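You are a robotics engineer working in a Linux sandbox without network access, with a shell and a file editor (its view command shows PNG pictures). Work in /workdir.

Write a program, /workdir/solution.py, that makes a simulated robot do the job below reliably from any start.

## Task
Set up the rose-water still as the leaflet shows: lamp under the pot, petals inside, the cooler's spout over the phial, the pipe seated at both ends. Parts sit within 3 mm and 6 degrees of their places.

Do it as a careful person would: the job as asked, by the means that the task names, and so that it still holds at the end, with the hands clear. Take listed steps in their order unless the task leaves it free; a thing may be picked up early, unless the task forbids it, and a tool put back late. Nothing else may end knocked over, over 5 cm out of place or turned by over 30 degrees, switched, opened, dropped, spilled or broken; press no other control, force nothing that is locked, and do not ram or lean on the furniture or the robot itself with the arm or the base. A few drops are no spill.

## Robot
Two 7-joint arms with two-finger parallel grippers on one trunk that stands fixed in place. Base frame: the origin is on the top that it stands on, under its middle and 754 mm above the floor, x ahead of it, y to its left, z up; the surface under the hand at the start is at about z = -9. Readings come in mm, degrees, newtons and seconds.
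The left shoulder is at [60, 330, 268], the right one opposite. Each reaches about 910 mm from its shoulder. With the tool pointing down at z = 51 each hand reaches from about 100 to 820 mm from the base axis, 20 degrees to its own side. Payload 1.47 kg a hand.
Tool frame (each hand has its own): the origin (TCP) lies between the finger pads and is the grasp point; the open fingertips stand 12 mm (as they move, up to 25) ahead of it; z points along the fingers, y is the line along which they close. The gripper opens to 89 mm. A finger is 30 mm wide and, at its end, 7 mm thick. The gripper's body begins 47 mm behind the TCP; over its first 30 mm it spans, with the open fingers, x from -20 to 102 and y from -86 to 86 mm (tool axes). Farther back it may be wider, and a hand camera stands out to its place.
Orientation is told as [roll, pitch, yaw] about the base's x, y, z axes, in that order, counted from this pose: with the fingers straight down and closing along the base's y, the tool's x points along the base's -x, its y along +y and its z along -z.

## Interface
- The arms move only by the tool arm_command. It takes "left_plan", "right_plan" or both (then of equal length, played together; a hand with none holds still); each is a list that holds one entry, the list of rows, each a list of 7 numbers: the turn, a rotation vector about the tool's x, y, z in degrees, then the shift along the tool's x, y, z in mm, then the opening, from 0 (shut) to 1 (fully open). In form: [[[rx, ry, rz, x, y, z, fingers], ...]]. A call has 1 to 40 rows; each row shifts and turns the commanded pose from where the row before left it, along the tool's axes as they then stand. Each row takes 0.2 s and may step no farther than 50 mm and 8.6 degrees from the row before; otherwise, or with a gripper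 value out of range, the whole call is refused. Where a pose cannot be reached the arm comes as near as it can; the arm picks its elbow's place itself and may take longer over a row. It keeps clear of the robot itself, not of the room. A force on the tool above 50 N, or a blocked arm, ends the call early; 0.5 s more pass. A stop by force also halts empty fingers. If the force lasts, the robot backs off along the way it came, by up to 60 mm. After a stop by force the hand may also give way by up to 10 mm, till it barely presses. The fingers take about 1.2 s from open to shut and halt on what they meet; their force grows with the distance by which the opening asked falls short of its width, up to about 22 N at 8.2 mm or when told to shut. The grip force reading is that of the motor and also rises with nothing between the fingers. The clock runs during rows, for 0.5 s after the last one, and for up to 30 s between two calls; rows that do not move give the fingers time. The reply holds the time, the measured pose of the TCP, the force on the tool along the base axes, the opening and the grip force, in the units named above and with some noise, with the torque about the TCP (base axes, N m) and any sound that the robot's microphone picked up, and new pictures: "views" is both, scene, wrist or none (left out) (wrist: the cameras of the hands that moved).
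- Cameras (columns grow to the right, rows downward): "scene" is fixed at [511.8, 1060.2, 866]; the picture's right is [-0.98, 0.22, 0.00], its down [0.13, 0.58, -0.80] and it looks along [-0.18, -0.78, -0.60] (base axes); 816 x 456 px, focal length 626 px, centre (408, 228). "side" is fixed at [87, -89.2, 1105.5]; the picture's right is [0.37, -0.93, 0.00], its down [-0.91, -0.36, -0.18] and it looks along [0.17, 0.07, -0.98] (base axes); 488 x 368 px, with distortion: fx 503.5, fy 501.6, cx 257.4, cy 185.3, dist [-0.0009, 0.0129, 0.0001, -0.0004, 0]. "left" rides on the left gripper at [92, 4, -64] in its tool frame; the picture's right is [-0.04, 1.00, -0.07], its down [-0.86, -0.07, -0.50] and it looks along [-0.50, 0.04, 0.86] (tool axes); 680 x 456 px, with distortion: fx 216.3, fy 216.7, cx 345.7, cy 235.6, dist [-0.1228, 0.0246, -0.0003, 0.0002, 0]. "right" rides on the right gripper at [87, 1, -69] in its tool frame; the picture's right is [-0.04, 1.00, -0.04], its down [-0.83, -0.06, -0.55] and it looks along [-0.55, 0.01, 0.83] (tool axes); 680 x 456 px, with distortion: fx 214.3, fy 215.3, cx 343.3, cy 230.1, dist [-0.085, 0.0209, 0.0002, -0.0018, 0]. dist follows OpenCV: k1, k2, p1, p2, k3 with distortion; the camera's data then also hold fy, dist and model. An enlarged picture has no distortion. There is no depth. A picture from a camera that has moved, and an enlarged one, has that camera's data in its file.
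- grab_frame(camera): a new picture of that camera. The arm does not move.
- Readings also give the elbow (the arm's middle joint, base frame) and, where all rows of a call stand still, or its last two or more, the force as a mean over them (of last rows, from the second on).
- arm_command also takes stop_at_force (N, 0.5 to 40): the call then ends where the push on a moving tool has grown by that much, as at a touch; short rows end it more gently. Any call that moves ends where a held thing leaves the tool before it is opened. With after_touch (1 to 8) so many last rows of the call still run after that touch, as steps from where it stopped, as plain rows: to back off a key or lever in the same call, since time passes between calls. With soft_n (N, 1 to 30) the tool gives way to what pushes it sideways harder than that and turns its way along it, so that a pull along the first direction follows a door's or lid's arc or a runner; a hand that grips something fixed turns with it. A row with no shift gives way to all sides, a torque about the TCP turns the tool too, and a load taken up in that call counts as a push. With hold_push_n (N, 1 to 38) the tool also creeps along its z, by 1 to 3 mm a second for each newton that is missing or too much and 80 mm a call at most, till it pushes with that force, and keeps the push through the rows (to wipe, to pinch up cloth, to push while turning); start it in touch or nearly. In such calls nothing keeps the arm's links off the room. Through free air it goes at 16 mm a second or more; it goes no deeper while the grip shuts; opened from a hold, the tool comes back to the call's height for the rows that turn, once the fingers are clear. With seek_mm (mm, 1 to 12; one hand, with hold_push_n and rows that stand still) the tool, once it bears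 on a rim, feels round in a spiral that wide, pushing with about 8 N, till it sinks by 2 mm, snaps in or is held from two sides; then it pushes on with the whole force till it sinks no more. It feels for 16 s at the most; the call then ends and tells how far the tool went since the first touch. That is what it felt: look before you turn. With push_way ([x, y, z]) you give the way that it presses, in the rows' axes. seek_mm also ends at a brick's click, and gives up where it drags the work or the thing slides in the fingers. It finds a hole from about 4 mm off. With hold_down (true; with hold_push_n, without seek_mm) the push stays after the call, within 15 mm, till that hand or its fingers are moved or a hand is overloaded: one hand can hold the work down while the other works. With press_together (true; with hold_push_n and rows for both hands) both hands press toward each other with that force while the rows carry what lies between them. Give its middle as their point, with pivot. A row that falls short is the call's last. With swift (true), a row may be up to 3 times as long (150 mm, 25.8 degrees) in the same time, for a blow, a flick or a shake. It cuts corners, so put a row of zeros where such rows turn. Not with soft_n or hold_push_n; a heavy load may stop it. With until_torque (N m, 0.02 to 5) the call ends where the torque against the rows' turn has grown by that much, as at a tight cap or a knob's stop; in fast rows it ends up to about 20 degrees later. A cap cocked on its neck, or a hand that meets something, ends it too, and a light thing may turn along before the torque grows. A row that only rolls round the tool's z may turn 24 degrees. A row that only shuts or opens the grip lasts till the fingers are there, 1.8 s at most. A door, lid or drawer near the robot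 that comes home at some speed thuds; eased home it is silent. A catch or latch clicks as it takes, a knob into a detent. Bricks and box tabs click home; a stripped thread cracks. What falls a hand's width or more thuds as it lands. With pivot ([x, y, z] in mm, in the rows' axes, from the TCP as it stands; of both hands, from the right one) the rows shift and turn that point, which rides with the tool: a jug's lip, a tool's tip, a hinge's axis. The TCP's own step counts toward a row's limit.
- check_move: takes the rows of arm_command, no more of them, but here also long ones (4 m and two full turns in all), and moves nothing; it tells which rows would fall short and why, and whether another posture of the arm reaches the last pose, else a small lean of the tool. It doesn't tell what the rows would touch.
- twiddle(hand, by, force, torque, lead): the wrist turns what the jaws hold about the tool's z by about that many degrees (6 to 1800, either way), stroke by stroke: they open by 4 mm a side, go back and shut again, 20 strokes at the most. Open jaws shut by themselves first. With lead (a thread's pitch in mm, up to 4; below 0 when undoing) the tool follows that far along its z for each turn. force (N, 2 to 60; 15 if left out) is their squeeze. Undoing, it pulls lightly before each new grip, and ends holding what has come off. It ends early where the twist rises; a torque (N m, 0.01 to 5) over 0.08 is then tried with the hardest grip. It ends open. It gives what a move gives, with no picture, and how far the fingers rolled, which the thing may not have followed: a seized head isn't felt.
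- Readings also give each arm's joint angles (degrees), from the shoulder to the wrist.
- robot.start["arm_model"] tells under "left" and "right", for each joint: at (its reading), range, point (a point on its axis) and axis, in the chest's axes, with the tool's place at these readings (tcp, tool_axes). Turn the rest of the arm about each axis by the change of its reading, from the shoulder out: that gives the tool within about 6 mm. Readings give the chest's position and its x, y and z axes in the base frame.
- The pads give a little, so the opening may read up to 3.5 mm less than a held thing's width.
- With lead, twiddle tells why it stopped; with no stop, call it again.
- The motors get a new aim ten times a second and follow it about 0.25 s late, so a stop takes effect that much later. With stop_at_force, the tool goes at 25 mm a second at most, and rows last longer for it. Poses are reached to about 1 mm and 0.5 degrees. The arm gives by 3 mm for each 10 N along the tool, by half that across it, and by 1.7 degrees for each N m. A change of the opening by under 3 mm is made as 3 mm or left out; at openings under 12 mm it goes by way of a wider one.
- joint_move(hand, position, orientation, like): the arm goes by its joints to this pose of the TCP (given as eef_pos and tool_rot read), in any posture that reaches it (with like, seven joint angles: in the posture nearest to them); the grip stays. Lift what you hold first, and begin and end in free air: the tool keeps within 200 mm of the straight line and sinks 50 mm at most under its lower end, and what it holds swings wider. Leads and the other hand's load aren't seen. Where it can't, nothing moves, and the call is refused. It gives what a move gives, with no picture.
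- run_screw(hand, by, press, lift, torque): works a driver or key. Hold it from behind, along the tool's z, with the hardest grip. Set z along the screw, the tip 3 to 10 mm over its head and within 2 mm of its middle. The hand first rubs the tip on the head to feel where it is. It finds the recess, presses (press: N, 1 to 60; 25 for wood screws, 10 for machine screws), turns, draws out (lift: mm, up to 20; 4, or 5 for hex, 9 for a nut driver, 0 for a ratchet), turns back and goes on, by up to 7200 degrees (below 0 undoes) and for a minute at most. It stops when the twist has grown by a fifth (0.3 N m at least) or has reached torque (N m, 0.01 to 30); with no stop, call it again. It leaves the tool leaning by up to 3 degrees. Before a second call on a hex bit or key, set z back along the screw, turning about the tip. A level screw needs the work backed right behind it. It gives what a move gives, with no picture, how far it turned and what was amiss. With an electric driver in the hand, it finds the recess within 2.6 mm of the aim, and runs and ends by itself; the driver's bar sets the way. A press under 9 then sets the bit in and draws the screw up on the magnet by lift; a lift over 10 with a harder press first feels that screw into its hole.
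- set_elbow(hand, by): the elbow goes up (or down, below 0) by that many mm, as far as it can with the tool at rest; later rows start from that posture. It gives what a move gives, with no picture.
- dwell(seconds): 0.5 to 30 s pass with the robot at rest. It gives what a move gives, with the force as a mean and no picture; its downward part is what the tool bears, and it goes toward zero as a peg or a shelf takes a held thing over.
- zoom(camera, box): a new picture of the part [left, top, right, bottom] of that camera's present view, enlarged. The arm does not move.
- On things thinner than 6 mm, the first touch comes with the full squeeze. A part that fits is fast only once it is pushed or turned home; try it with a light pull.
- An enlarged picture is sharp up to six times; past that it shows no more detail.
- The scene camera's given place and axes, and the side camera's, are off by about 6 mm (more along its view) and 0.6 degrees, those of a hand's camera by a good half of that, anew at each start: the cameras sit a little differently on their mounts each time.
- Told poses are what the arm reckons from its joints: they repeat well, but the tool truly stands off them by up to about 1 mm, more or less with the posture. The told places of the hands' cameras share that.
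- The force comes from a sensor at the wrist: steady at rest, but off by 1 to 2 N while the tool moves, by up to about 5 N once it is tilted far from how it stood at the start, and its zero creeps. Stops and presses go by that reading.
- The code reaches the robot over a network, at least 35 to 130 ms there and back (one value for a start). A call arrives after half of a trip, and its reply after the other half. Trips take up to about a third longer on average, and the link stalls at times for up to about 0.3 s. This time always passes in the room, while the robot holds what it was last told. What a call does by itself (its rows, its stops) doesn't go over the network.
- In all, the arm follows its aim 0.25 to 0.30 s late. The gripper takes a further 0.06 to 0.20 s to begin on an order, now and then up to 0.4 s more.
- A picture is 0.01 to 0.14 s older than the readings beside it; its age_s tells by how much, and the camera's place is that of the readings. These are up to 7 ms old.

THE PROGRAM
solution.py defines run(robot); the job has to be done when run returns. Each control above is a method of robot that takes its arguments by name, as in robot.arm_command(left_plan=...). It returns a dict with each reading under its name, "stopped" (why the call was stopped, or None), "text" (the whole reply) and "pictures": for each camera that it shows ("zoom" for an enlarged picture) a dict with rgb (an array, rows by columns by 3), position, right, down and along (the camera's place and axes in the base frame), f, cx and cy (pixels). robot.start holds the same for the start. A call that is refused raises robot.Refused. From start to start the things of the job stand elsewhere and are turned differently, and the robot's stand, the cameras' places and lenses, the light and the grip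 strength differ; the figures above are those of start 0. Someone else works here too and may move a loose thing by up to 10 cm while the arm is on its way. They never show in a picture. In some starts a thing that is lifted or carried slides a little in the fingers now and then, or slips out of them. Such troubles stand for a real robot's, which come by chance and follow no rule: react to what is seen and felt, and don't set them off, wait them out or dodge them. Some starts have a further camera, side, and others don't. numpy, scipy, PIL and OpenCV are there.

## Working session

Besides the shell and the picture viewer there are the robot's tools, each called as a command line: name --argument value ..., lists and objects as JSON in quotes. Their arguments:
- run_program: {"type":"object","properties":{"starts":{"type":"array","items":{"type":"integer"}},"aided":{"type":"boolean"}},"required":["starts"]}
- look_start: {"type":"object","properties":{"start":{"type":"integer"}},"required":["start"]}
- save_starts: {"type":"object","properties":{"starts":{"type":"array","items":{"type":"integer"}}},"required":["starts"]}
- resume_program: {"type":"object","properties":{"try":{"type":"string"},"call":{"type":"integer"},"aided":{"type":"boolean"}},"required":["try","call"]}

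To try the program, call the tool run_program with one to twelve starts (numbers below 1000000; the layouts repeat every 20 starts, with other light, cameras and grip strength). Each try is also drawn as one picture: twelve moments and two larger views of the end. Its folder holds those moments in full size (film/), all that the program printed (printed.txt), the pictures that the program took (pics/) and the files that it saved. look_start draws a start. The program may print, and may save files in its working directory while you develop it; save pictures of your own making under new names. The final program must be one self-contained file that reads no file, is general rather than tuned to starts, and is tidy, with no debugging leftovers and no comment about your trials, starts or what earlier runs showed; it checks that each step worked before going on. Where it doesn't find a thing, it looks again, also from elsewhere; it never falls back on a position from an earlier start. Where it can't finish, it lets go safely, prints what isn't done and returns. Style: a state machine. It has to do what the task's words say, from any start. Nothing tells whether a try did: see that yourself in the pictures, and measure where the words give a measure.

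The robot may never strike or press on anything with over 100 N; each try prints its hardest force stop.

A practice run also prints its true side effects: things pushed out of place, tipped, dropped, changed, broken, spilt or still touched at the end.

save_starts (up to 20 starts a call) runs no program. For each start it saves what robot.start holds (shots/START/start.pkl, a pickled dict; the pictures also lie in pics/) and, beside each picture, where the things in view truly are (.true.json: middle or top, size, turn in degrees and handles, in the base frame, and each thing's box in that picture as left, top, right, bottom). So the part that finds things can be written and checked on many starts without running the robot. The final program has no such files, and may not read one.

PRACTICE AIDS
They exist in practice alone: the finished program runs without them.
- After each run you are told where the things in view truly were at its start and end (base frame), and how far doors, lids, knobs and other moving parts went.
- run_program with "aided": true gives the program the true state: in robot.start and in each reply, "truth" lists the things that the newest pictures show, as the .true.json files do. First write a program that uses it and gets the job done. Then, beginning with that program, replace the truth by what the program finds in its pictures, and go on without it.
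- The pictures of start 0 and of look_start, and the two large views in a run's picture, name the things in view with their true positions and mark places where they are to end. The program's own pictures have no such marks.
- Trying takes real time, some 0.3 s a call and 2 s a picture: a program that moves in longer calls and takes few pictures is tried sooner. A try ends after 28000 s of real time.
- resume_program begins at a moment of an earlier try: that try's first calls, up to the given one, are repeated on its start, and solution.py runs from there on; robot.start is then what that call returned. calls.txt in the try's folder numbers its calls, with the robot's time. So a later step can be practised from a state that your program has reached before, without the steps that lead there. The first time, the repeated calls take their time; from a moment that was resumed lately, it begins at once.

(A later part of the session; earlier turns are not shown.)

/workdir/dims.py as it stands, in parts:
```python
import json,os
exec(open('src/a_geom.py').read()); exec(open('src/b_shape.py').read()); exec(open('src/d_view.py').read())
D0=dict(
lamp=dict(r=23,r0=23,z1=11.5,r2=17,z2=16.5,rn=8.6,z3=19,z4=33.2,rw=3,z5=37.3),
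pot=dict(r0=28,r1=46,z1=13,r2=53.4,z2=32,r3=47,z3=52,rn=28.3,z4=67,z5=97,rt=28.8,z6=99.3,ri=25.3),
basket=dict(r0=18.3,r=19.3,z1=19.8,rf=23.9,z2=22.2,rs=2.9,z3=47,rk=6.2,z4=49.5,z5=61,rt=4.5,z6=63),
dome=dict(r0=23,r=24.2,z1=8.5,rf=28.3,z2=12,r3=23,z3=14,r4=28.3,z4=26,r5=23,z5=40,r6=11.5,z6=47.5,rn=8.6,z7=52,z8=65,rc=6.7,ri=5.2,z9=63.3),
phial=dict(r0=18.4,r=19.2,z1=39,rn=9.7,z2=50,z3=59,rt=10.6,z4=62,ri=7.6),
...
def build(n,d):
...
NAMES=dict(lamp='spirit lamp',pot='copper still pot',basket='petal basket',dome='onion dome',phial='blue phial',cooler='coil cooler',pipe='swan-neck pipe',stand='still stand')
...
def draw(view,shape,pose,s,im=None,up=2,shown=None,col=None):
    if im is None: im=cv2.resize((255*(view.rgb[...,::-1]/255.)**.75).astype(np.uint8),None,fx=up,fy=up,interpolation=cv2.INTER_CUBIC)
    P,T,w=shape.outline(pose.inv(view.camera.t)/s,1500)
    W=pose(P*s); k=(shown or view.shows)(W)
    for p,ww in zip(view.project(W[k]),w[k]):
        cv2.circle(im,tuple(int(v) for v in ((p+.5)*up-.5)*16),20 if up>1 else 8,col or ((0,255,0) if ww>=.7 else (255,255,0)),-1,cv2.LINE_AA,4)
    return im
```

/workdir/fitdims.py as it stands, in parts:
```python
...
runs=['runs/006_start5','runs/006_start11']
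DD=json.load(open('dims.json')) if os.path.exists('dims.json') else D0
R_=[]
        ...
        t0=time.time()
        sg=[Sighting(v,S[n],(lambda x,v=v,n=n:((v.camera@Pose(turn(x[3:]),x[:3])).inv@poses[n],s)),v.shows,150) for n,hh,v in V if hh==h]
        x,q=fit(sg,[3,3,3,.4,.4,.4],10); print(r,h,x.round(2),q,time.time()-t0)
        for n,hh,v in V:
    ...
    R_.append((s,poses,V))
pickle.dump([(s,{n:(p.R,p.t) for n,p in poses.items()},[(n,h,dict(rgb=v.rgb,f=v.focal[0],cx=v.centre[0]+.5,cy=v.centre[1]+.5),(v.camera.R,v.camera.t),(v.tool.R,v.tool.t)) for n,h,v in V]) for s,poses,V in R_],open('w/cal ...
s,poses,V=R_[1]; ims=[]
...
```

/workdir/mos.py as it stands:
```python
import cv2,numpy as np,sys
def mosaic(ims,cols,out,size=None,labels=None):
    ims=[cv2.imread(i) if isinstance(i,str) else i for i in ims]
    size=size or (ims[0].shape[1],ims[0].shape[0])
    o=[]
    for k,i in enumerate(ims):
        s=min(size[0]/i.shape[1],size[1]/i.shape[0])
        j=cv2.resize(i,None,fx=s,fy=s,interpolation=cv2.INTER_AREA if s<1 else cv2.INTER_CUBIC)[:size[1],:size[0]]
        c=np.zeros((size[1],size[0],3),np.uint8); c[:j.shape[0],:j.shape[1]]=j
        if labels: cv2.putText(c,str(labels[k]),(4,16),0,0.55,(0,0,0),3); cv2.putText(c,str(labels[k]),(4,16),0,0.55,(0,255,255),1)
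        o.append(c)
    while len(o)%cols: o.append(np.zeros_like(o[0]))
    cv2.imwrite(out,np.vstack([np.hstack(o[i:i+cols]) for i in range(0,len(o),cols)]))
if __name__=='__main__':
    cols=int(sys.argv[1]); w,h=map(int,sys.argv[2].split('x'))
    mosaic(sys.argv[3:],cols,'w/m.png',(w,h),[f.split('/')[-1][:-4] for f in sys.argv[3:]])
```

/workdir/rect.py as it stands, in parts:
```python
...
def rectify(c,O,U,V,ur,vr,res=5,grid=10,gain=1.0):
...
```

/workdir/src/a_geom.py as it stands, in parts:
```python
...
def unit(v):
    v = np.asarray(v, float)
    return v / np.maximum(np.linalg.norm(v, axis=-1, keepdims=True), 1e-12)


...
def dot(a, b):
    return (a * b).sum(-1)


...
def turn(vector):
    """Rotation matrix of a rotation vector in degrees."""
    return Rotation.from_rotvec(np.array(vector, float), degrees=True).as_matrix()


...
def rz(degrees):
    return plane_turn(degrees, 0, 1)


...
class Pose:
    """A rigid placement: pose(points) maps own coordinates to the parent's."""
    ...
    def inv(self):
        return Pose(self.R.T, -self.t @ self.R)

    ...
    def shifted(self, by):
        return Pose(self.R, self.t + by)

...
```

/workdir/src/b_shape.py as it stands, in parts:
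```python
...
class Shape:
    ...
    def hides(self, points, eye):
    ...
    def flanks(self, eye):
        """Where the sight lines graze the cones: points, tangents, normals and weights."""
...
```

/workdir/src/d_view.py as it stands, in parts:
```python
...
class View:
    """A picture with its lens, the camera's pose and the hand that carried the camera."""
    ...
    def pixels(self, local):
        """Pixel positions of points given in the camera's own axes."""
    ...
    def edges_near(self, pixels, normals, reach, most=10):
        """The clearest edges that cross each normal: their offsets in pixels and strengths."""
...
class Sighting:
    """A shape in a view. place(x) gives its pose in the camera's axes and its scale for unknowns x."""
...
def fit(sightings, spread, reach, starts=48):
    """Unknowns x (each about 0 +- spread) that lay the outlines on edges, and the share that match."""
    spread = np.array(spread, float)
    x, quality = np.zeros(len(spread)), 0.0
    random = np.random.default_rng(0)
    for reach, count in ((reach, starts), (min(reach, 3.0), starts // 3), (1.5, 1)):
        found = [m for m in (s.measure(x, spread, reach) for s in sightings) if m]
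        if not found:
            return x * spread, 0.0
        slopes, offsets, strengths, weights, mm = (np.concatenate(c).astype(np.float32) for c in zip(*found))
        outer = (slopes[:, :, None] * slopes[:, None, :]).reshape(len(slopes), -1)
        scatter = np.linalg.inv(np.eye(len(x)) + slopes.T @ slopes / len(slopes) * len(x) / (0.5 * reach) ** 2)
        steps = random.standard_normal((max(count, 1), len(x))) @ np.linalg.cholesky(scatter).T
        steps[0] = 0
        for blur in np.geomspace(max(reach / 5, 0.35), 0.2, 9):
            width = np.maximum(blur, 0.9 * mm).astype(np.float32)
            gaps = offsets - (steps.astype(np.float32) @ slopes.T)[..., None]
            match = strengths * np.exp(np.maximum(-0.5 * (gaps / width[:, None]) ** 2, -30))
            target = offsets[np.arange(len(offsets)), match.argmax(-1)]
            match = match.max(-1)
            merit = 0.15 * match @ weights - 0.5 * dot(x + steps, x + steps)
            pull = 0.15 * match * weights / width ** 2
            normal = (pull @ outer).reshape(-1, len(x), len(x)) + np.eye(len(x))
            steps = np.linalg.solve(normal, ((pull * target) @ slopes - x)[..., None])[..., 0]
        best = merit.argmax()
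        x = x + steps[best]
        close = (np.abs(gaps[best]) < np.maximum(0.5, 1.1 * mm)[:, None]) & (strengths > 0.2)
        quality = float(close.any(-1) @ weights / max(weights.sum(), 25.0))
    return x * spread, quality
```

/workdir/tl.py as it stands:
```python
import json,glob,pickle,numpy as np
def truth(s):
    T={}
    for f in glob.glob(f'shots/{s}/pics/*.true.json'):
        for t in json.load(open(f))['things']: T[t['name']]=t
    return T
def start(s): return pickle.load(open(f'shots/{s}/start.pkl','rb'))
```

View /workdir/w/m.png

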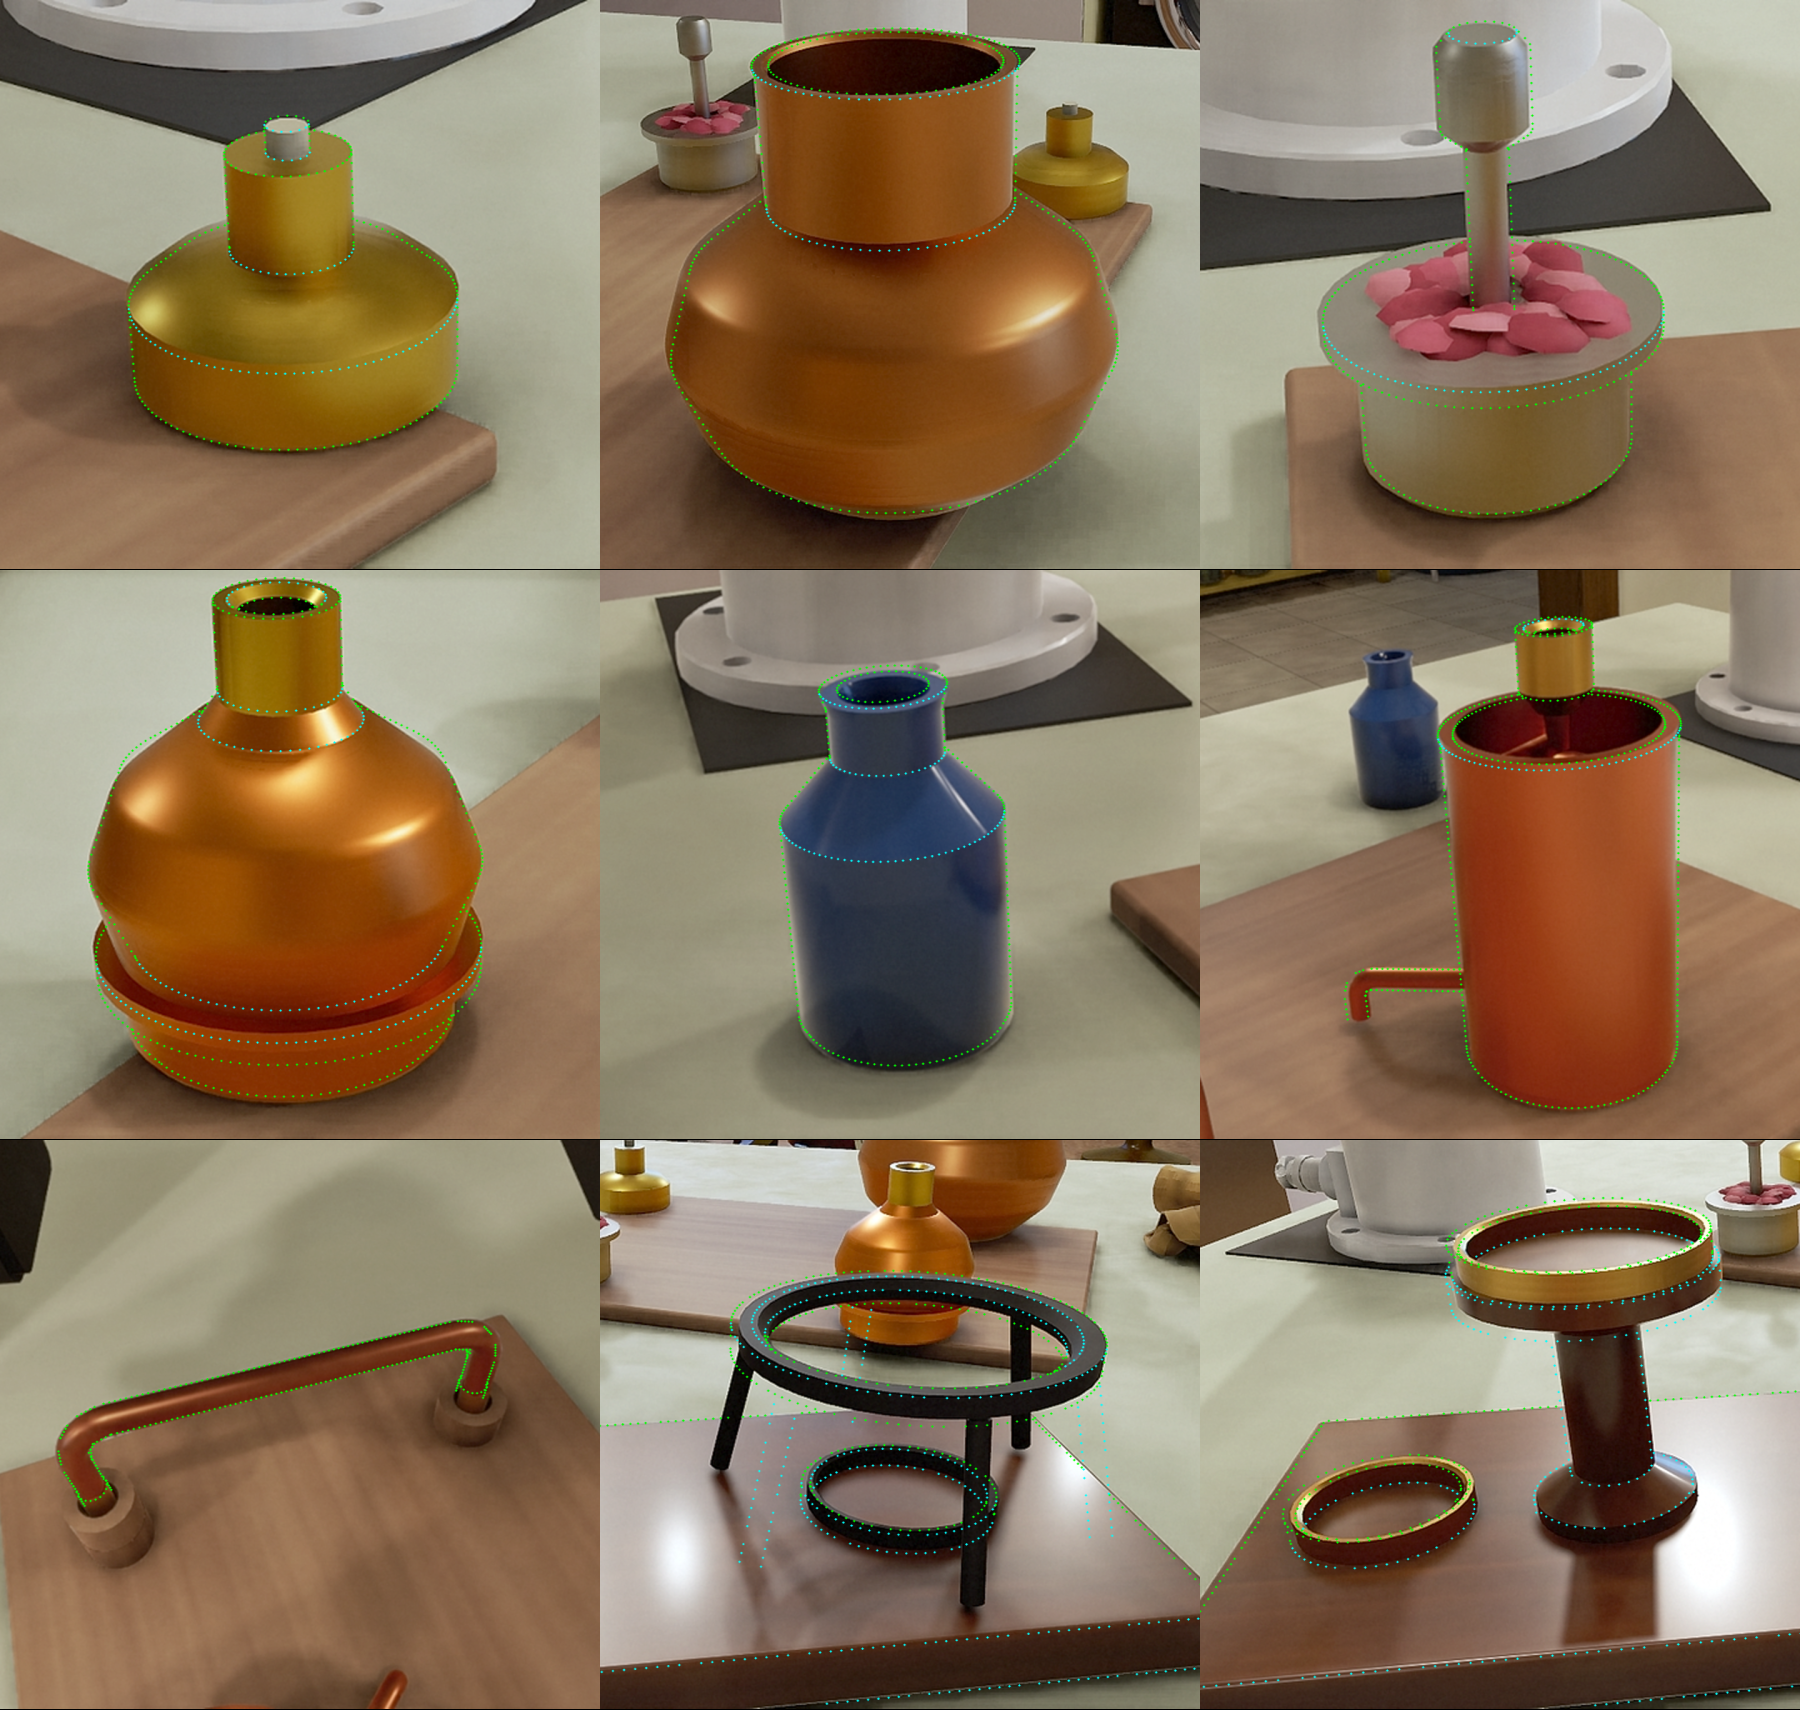

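```bash
cd /workdir && cat > fitdims2.py <<'E'
from dims import *
import pickle,sys,time
from mos import mosaic
DD=json.load(open('dims.json')) if os.path.exists('dims.json') else D0
if not os.path.exists('dims.json'):
    DD['stand']['ga']=-23; DD['dome'].update(z3=11.5,r3=23.5,z5=38,r5=22.5); DD['lamp'].update(z1=12.7,z2=17.5); DD['pot'].update(z4=68.5,r3=48.5)
def allpts(S,eye):
    point, tangent, n1, n2 = (S.edges[:, k:k + 3] for k in (0, 3, 6, 9))
    faces = (dot(eye - point, n1) > 0).astype(int) + (dot(eye - point, n2) > 0)
    weight = np.choose(faces, [0, S.edges[:, 13], S.edges[:, 12]])
    return [np.concatenate(pair) for pair in zip((point, tangent, unit(n1 + n2), weight), S.flanks(eye))]
class DS:
    def __init__(s,view,shapes,place,nd,shown=None): s.view,s.shapes,s.place,s.nd=view,shapes,place,nd; s.shown=shown or view.shows
    def measure(s,x,spread,reach):
        pose,scale=s.place(x*spread); eye=pose.inv.t/scale
        Ss=s.shapes(tuple((x*spread)[:s.nd]))
        P,T,N,w=allpts(Ss[0],eye); k=np.flatnonzero(w>0); k=k[~Ss[0].hides(P[k]+.15*N[k],eye)]
        k=k[s.shown(s.view.camera(pose(P[k]*scale)))]
        if len(k)<4: return None
        loc=pose(P[k]*scale); pix=s.view.pixels(loc)
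        nr=unit(s.view.pixels(pose((P[k]+.2*T[k])*scale))-pix)[:,::-1]*(1,-1); mm=np.median(loc[:,2])/s.view.focal[0]
        J=[]
        for i in range(len(x)):
            if i<s.nd:
                Q=allpts(Ss[i+1],eye)[0]
                if len(Q)!=len(P): J.append(np.zeros(len(k))); continue
                J.append(np.clip(dot(s.view.pixels(pose(Q[k]*scale))-pix,nr)*mm/1e-4,-2,2)*spread[i])
            else:
                m,ms=s.place((x+np.eye(len(x))[i]*.02)*spread); J.append(dot(s.view.pixels(m(P[k]*ms))-pix,nr)*mm/.02)
        o,st=s.view.edges_near(pix,nr,int(np.clip(reach/mm,6,110)))
        return np.array(J).T,o*mm,st,w[k],np.full(len(k),mm)
def dimfit(n,d,obs,nr,sd=1.0,fixed=(),reach=4,bld=build,ps=[.5,.5,.4,.4,.002]):
    keys=[k for k in d if k not in fixed]; nd=len(keys); cache={}
    def shapes(dx):
        if dx not in cache:
            e=dict(d); e.update({k:d[k]+v for k,v in zip(keys,dx)})
            cache[dx]=[bld(n,e)]+[bld(n,{**e,k:e[k]+1e-4}) for k in keys]
        return cache[dx]
    spread=[sd*(3 if k=='ga' else 1) for k in keys]+ps*nr+[.4,.4,.4]*len(obs)
    sg=[]
    for j,(r,s,P,v) in enumerate(obs):
        def place(x,j=j,r=r,s=s,P=P,v=v):
            a=x[nd+5*r:nd+5*r+5]; b=x[nd+5*nr+3*j:][:3]
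            return v.camera.inv@Pose(rz(a[3])@P.R,P.t+a[:3]+b), s+a[4]
        sg.append(DS(v,shapes,place,nd))
    x,q=fit(sg,spread,reach,starts=9)
    e=dict(d); e.update({k:round(d[k]+v,2) for k,v in zip(keys,x)})
    return e,q,x,sg
if __name__=='__main__':
    R_=[(s,{n:Pose(*p) for n,p in poses.items()},[(n,h,View(z,Pose(*c),Pose(*t),88.9)) for n,h,z,c,t in V]) for s,poses,V in pickle.load(open('w/cal.pkl','rb'))]
    ims=[]
    for n in NAMES:
        obs=[(r,s,poses[n],v) for r,(s,poses,V) in enumerate(R_) for m,h,v in V if m==n]
        for reach in (6,3):
            DD[n],q,x,sg=dimfit(n,DD[n],obs,2,reach=reach,fixed=('L','za'))
        nd=sg[0].nd
        print(n,round(q,2),{k:float(v) for k,v in DD[n].items()},x[nd:nd+10].round(3))
        idx=[i for i,o in enumerate(obs) if o[0]==1]
        for i in ([idx[1],idx[2]] if n=='stand' else [idx[3 if n=='pipe' else 0]]):
            P,s=sg[i].place(x); ims.append(draw(sg[i].view,build(n,DD[n]),sg[i].view.camera@P,s))
    json.dump(DD,open('dims.json','w'))
    mosaic([i[::-1,::-1][:,200:-200].copy() for i in ims],3,'w/m.png',(600,570))
E
time python3 fitdims2.py
```

```text
bash:  1506 Killed                     python3 fitdims2.py

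real	0m11.597s
user	0m14.247s
sys	0m2.770s
```

View /workdir/w/m.png

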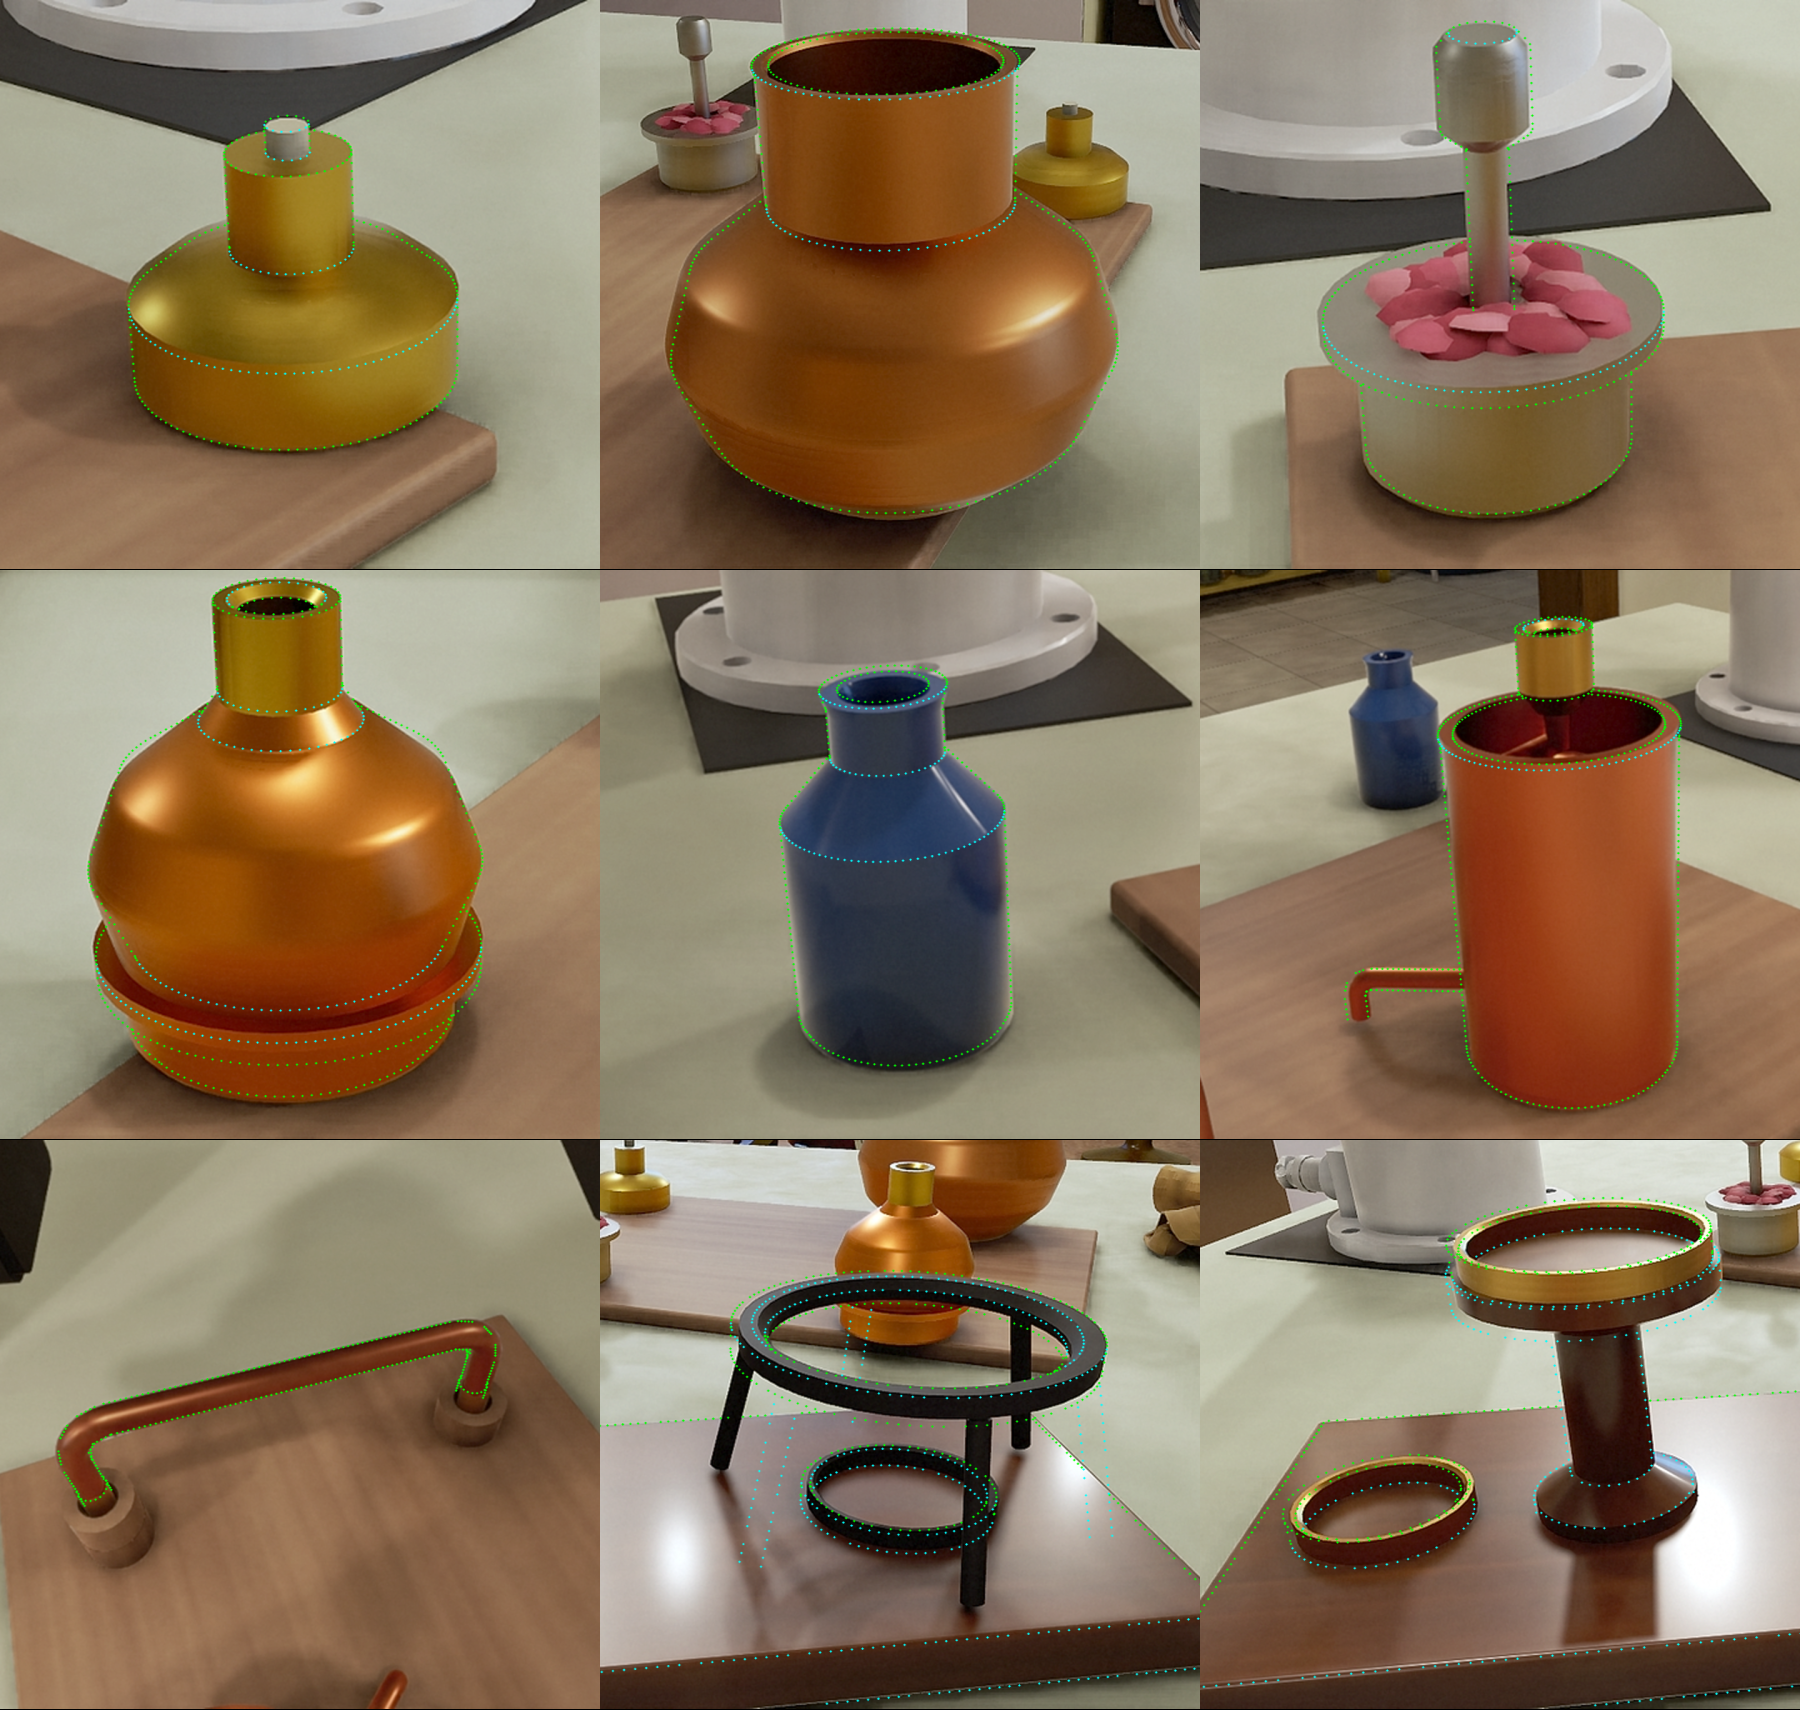

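```bash
cd /workdir && python3 - <<'E'
s=open('src/d_view.py').read()
s=s.replace("""        outer = (slopes[:, :, None] * slopes[:, None, :]).reshape(len(slopes), -1)\n""","")
s=s.replace("(pull @ outer).reshape(-1, len(x), len(x)) + np.eye(len(x))","(pull[:, None] * slopes.T) @ slopes + np.eye(len(x))")
open('src/d_view.py','w').write(s)
E
export OMP_NUM_THREADS=1; time python3 fitdims2.py >/dev/null && python3 fitdims.py && python3 fitdims2.py
```

```text
runs/006_start5 left [-1.01  1.95 -8.73  0.12  0.47 -0.17] 0.6240540742874146 0.34961748123168945
runs/006_start5 right [-1.7  -3.01 -1.58  0.15  0.28 -0.46] 0.7108467817306519 0.18436765670776367
runs/006_start11 left [-0.77 -1.7   5.47  0.49 -0.09  0.27] 0.6492385268211365 0.4183988571166992
runs/006_start11 right [ 0.32 -1.14  1.85 -0.21 -0.23 -0.35] 0.812039852142334 0.15868496894836426
lamp 0.97 {'r': 23.03, 'r0': 22.88, 'z1': 12.8, 'r2': 18.03, 'z2': 16.73, 'rn': 8.63, 'z3': 18.6, 'z4': 33.03, 'rw': 2.88, 'z5': 36.9} [ 0.083 -0.108 -0.027  0.    -0.    -0.396 -0.465  0.051 -0.     0.   ]
pot 0.93 {'r0': 25.8, 'r1': 47.95, 'z1': 15.92, 'r2': 53.71, 'z2': 35.17, 'r3': 48.11, 'z3': 51.92, 'rn': 27.99, 'z4': 68.11, 'z5': 96.82, 'rt': 28.55, 'z6': 98.94, 'ri': 26.22} [-0.496 -0.441 -0.178 -0.     0.001  0.241 -0.457  0.349 -0.    -0.001]
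basket 0.93 {'r0': 17.84, 'r': 19.22, 'z1': 20.7, 'rf': 24.0, 'z2': 23.54, 'rs': 2.86, 'z3': 47.54, 'rk': 6.21, 'z4': 50.5, 'z5': 61.04, 'rt': 4.76, 'z6': 63.0} [-0.302  1.107 -0.266 -0.     0.    -0.006 -0.311 -0.203  0.    -0.   ]
dome 0.95 {'r0': 23.59, 'r': 24.56, 'z1': 11.16, 'rf': 28.4, 'z2': 14.15, 'r3': 24.62, 'z3': 11.79, 'r4': 28.07, 'z4': 26.99, 'r5': 24.0, 'z5': 37.94, 'r6': 11.67, 'z6': 48.26, 'rn': 8.65, 'z7': 51.65, 'z8': 65.17, 'rc': 6.75, 'ri': 5.36, 'z9': 63.57} [-0.365  0.671 -0.576 -0.001  0.001 -0.342 -0.342 -0.264  0.    -0.001]
phial 0.88 {'r0': 19.1, 'r': 19.09, 'z1': 39.47, 'rn': 9.36, 'z2': 49.93, 'z3': 59.27, 'rt': 10.55, 'z4': 61.65, 'ri': 7.54} [-0.39   0.178 -0.091 -0.    -0.     0.148 -0.198  0.109 -0.     0.   ]
cooler 0.91 {'r0': 27.0, 'r': 26.76, 'z1': 86.68, 'rt': 27.74, 'z2': 90.14, 'ri': 23.71, 'rn': 8.7, 'z3': 98.74, 'z4': 112.27, 'rc': 6.65, 'rj': 5.28, 'z5': 110.7, 'za': 17.3, 'xb': 54.01, 'zb': 15.85, 'xc': 58.22, 'zc': 12.74, 'xd': 59.35, 'zd': 9.4, 'ze': 1.0, 'rs': 2.68} [-0.271  0.196  0.131  0.508 -0.002 -0.023 -0.206  0.083 -0.283  0.002]
pipe 0.83 {'x': 65.02, 'r': 4.1, 'rb': 4.59, 'za': 12.0, 'z1': 33.95, 'z2': 19.93, 'a0': 48.93, 'a1x': -63.51, 'a1z': 55.65, 'a2x': -58.3, 'a2z': 60.26, 'a3x': -52.69, 'a3z': 61.66, 'b3x': 52.82, 'b3z': 50.6, 'b2x': 58.47, 'b2z': 48.2, 'b1x': 63.57, 'b1z': 41.99, 'b0': 35.61} [-0.35  -0.297 -0.044 -0.223 -0.001  0.028 -0.363  0.042 -0.226  0.001]
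stand 0.86 {'L': 286.0, 'W': 129.56, 'H': 13.56, 'xt': -81.38, 'ro': 45.76, 'z0': 60.73, 'z1': 66.28, 'rc': 40.88, 'ri': 38.15, 'z2': 63.39, 'lo': 25.91, 'li': 23.65, 'lz': 19.68, 'xp': 47.6, 'fr': 20.99, 'fz': 19.38, 'sr': 10.27, 'sz': 25.9, 'dz': 75.83, 'dr': 31.29, 'dt': 81.51, 'po': 29.7, 'pz': 88.33, 'pc': 27.99, 'pi': 27.59, 'xf': 105.7, 'fo': 20.88, 'fi': 20.08, 'fc': 20.35, 'fh': 20.79, 'g0': 53.64, 'g1': 44.56, 'gr': 0.0, 'ga': -26.64} [-0.396  0.563  0.268 -0.062  0.008 -0.366 -0.281  1.183 -0.034  0.007]
real	0m13.842s
user	0m12.607s
sys	0m1.118s
```

```bash
cd /workdir && export OMP_NUM_THREADS=1; python3 - <<'E'
s=open('fitdims.py').read()
s=s.replace("""        sg=[Sighting(v,S[n],(lambda x,v=v,n=n:((v.camera@Pose(turn(x[3:]),x[:3])).inv@poses[n],s)),v.shows,150) for n,hh,v in V if hh==h]
        x,q=fit(sg,[3,3,3,.4,.4,.4],10);""","""        ns=sorted({n for n,hh,v in V if hh==h and (n!='stand' or len(sys.argv)>1)})
        sg=[Sighting(v,S[n],(lambda x,v=v,n=n:((v.camera@Pose(turn(x[3:6]),x[:3])).inv@poses[n].shifted([*x[7+3*ns.index(n):][:2],x[6]])@Pose(rz(x[9+3*ns.index(n)])),s)),v.shows,250) for n,hh,v in V if n in ns]
        x,q=fit(sg,[3,3,5,.4,.4,.4,.4]+[.5,.5,.3]*len(ns),12); x=x[:6];""")
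open('fitdims.py','w').write(s)
import json
d=json.load(open('dims.json')); d['stand'].update(gr=2.8,ga=-30,g0=53,xp=48,xf=107,fo=22.3,fc=21,fi=20,fh=22,H=15,pz=90.3,dt=82.7,dz=77,z1=68,z0=62,z2=65,lz=21,po=30.2,pc=29,pi=27.8); json.dump(d,open('dims.json','w'))
E
python3 fitdims.py && python3 fitdims2.py |tail -1;  python3 fitdims.py 1 && python3 fitdims2.py|tail -1; python3 -c "
import cv2; cv2.imwrite('w/m.png',cv2.imread('w/m.png')[1140:])"
```

```text
runs/006_start5 left [-0.28  2.21 -8.64 -0.02  0.36 -0.02] 0.8470891118049622 0.35488176345825195
runs/006_start5 right [-2.12 -3.32 -2.4  -0.02  0.38 -0.28] 0.8264385461807251 0.32540273666381836
runs/006_start11 left [-2.23 -1.77  5.56  0.28  0.23  0.04] 0.9143891334533691 0.37560486793518066
runs/006_start11 right [-0.08 -0.89  2.29 -0.28 -0.11 -0.28] 0.8980233669281006 0.2593116760253906
stand 0.89 {'L': 286.0, 'W': 129.57, 'H': 16.03, 'xt': -81.31, 'ro': 45.8, 'z0': 62.94, 'z1': 68.48, 'rc': 40.98, 'ri': 38.18, 'z2': 65.64, 'lo': 25.83, 'li': 24.36, 'lz': 22.43, 'xp': 47.75, 'fr': 20.99, 'fz': 21.8, 'sr': 10.26, 'sz': 28.18, 'dz': 78.14, 'dr': 31.38, 'dt': 83.87, 'po': 29.6, 'pz': 90.99, 'pc': 29.92, 'pi': 27.3, 'xf': 107.0, 'fo': 22.15, 'fi': 19.96, 'fc': 22.21, 'fh': 23.71, 'g0': 54.14, 'g1': 43.74, 'gr': 2.68, 'ga': -29.97} [-0.236  0.773 -0.331 -0.251  0.004 -0.236 -0.448  0.068  0.33   0.005]
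runs/006_start5 left [ 0.24  2.23 -7.78 -0.04  0.2   0.17] 0.8080915808677673 0.6012907028198242
runs/006_start5 right [-2.19 -3.14 -2.13  0.03  0.41 -0.28] 0.8223258852958679 0.30249834060668945
runs/006_start11 left [-2.17 -1.38  5.83  0.37  0.22  0.11] 0.8952600359916687 0.7180590629577637
runs/006_start11 right [-0.14 -0.78  2.51 -0.26 -0.1  -0.25] 0.8764194250106812 0.25574159622192383
stand 0.89 {'L': 286.0, 'W': 129.49, 'H': 16.35, 'xt': -81.24, 'ro': 45.76, 'z0': 63.34, 'z1': 68.89, 'rc': 40.93, 'ri': 38.15, 'z2': 66.05, 'lo': 25.82, 'li': 24.35, 'lz': 22.82, 'xp': 47.8, 'fr': 20.98, 'fz': 22.11, 'sr': 10.28, 'sz': 28.61, 'dz': 78.49, 'dr': 31.36, 'dt': 84.19, 'po': 29.59, 'pz': 91.35, 'pc': 29.92, 'pi': 27.28, 'xf': 107.03, 'fo': 22.13, 'fi': 20.05, 'fc': 22.22, 'fh': 23.95, 'g0': 54.13, 'g1': 43.72, 'gr': 2.67, 'ga': -29.95} [-0.324  0.831 -0.495 -0.495  0.002 -0.211 -0.453 -0.262  0.252  0.004]
```

View /workdir/w/m.png

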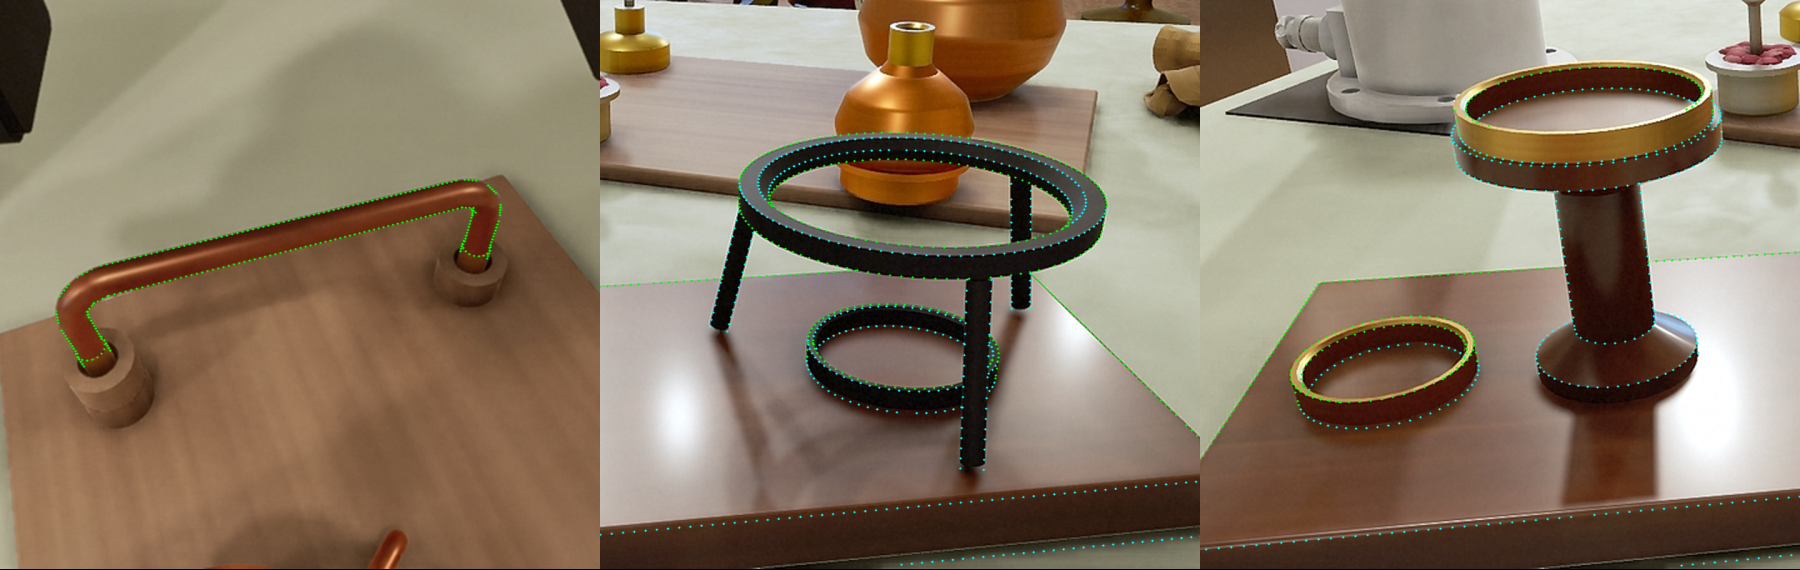

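save_starts --starts '[20,21,22,23,24,25,26,27,28,29,30,31,32,33,34,35,36,37,38,39]'

```text
shots/20: start.pkl, pics/000_scene.true.json, pics/000_right.true.json, pics/000_left.true.json, pics/000_side.true.json
shots/21: start.pkl, pics/000_scene.true.json, pics/000_right.true.json, pics/000_left.true.json, pics/000_side.true.json
shots/22: start.pkl, pics/000_scene.true.json, pics/000_right.true.json, pics/000_left.true.json, pics/000_side.true.json
shots/23: start.pkl, pics/000_scene.true.json, pics/000_right.true.json, pics/000_left.true.json, pics/000_side.true.json
shots/24: start.pkl, pics/000_scene.true.json, pics/000_right.true.json, pics/000_left.true.json, pics/000_side.true.json
shots/25: start.pkl, pics/000_scene.true.json, pics/000_right.true.json, pics/000_left.true.json, pics/000_side.true.json
shots/26: start.pkl, pics/000_scene.true.json, pics/000_right.true.json, pics/000_left.true.json, pics/000_side.true.json
shots/27: start.pkl, pics/000_scene.true.json, pics/000_right.true.json, pics/000_left.true.json, pics/000_side.true.json
shots/28: start.pkl, pics/000_scene.true.json, pics/000_right.true.json, pics/000_left.true.json, pics/000_side.true.json
shots/29: start.pkl, pics/000_scene.true.json, pics/000_right.true.json, pics/000_left.true.json, pics/000_side.true.json
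shots/30: start.pkl, pics/000_scene.true.json, pics/000_right.true.json, pics/000_left.true.json, pics/000_side.true.json
shots/31: start.pkl, pics/000_scene.true.json, pics/000_right.true.json, pics/000_left.true.json, pics/000_side.true.json
shots/32: start.pkl, pics/000_scene.true.json, pics/000_right.true.json, pics/000_left.true.json, pics/000_side.true.json
shots/33: start.pkl, pics/000_scene.true.json, pics/000_right.true.json, pics/000_left.true.json, pics/000_side.true.json
shots/34: start.pkl, pics/000_scene.true.json, pics/000_right.true.json, pics/000_left.true.json, pics/000_side.true.json
shots/35: start.pkl, pics/000_scene.true.json, pics/000_right.true.json, pics/000_left.true.json, pics/000_side.true.json
shots/36: start.pkl, pics/000_scene.true.json, pics/000_right.true.json, pics/000_left.true.json, pics/000_side.true.json
shots/37: start.pkl, pics/000_scene.true.json, pics/000_right.true.json, pics/000_left.true.json, pics/000_side.true.json
shots/38: start.pkl, pics/000_scene.true.json, pics/000_right.true.json, pics/000_left.true.json, pics/000_side.true.json
shots/39: start.pkl, pics/000_scene.true.json, pics/000_right.true.json, pics/000_left.true.json, pics/000_side.true.json
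```

```bash
cd /workdir && python3 -c "
from tl import *; from rect import *; from mos import *
ims=[]
for s in range(40):
    T=truth(s); st=start(s); t=T['still leaflet']; a=np.radians(t['yaw']); k=t['size'][0]/400
    U=np.array([np.cos(a),np.sin(a),0]); B=np.array([-np.sin(a),np.cos(a),0]); V=B*np.cos(np.radians(55))+np.array([0,0,np.sin(np.radians(55))])
    ims.append(rectify(st['pictures']['left'],t['centre'],U*k,V*k,(-210,210),(-160,160),res=.75,grid=0))
mosaic(ims,6,'w/m.png',(315,240),list(range(40)))
for s in (0,2,3,6,13,16):
    A,B=truth(s),truth(s+20)
    print(s,[(n[:6],(np.array(B[n]['centre'])-A[n]['centre']).astype(int).tolist(),B[n].get('yaw',0)-A[n].get('yaw',0),B[n].get('tilt')) for n in A if n in B],A['still stand']['size'],B['still stand']['size'],list(start(s+20)['pictures']))
"
```

```text
0 [('still ', [0, 0, 0], 0.0, 0), ('spirit', [0, 0, 0], 0.0, 11), ('blue p', [0, 0, 0], 0.0, 13), ('copper', [0, 0, 0], 0.0, 0), ('petal ', [0, 0, 0], 0.0, 0), ('onion ', [0, 0, 0], 0.0, 0), ('coil c', [0, 0, 0], 0.0, 0), ('swan-n', [0, 0, 0], 0.0, 0), ('still ', [0, 0, 0], 0.0, 0), ('pipe b', [0, 0, 0], 0.0, 0), ('pot bo', [0, 0, 0], 0.0, 0)] [284.0, 129.0, 90.0] [284.0, 129.0, 90.0] ['scene', 'right', 'left', 'side']
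2 [('still ', [0, 0, 0], 0.0, 0), ('spirit', [0, 0, 0], 0.0, 0), ('blue p', [0, 0, 0], 0.0, 0), ('copper', [0, 0, 0], 0.0, 8), ('petal ', [0, 0, 0], 0.0, 0), ('onion ', [0, 0, 0], 0.0, 0), ('coil c', [0, 0, 0], 0.0, 0), ('swan-n', [0, 0, 0], 0.0, 0), ('still ', [0, 0, 0], 0.0, 0), ('pipe b', [0, 0, 0], 0.0, 0), ('pot bo', [0, 0, 0], 0.0, 0)] [282.0, 128.0, 89.0] [282.0, 128.0, 89.0] ['scene', 'right', 'left', 'side']
3 [('still ', [0, 0, 0], 0.0, 0), ('spirit', [0, 0, 0], 0.0, 0), ('blue p', [0, 0, 0], 0.0, 0), ('copper', [0, 0, 0], 0.0, 14), ('petal ', [0, 0, 0], 0.0, 0), ('onion ', [0, 0, 0], 0.0, 0), ('coil c', [0, 0, 0], 0.0, 0), ('swan-n', [0, 0, 0], 0.0, 0), ('pipe b', [0, 0, 0], 0.0, 0), ('still ', [0, 0, 0], 0.0, 0), ('pot bo', [0, 0, 0], 0.0, 0), ('small ', [0, 0, 0], 0, None)] [293.0, 133.0, 93.0] [293.0, 133.0, 93.0] ['scene', 'right', 'left', 'side']
6 [('still ', [0, 0, 0], 0.0, 0), ('spirit', [-1, 0, 0], 0.0, 0), ('blue p', [0, 0, 0], 0.0, 90), ('copper', [0, 1, 0], 0.0, 0), ('petal ', [0, 0, 0], 0.0, 0), ('onion ', [0, 0, 0], 0.0, 0), ('coil c', [0, 0, 0], 0.0, 0), ('swan-n', [0, 0, 0], 0.0, 0), ('still ', [0, 1, 0], 0.0, 0), ('pipe b', [1, 1, 0], 0.0, 0), ('pot bo', [0, 0, 0], 0.0, 0)] [293.0, 133.0, 93.0] [293.0, 133.0, 93.0] ['scene', 'right', 'left', 'side']
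13 [('still ', [0, 0, 0], 0.0, 0), ('spirit', [0, 0, 0], 0.0, 0), ('blue p', [0, 0, 0], 0.0, 0), ('copper', [0, 0, 0], 0.0, 0), ('petal ', [0, 0, 0], 0.0, 15), ('onion ', [0, 0, 0], 0.0, 0), ('coil c', [0, 0, 0], 0.0, 0), ('swan-n', [0, 0, 0], 0.0, 0), ('still ', [0, 0, 0], 0.0, 0), ('pipe b', [0, 0, 0], 0.0, 0)] [287.0, 130.0, 91.0] [287.0, 130.0, 91.0] ['scene', 'right', 'left', 'side']
16 [('still ', [0, 0, 0], 0.0, 0), ('spirit', [1, -1, 0], 0.0, 13), ('blue p', [0, 0, 0], 0.0, 0), ('copper', [1, 0, 0], 0.0, 0), ('petal ', [0, 0, 0], 0.0, 0), ('onion ', [0, 0, 0], 0.0, 0), ('coil c', [-1, 0, 0], 0.0, 1), ('swan-n', [0, 0, 0], 0.0, 0), ('still ', [0, -1, 0], 0.0, 0), ('pipe b', [0, 0, 0], 0.0, 0), ('pot bo', [1, -1, 0], 0.0, 0), ('small ', [0, 0, 0], 0, None)] [290.0, 131.0, 92.0] [290.0, 131.0, 92.0] ['scene', 'right', 'left', 'side']
```

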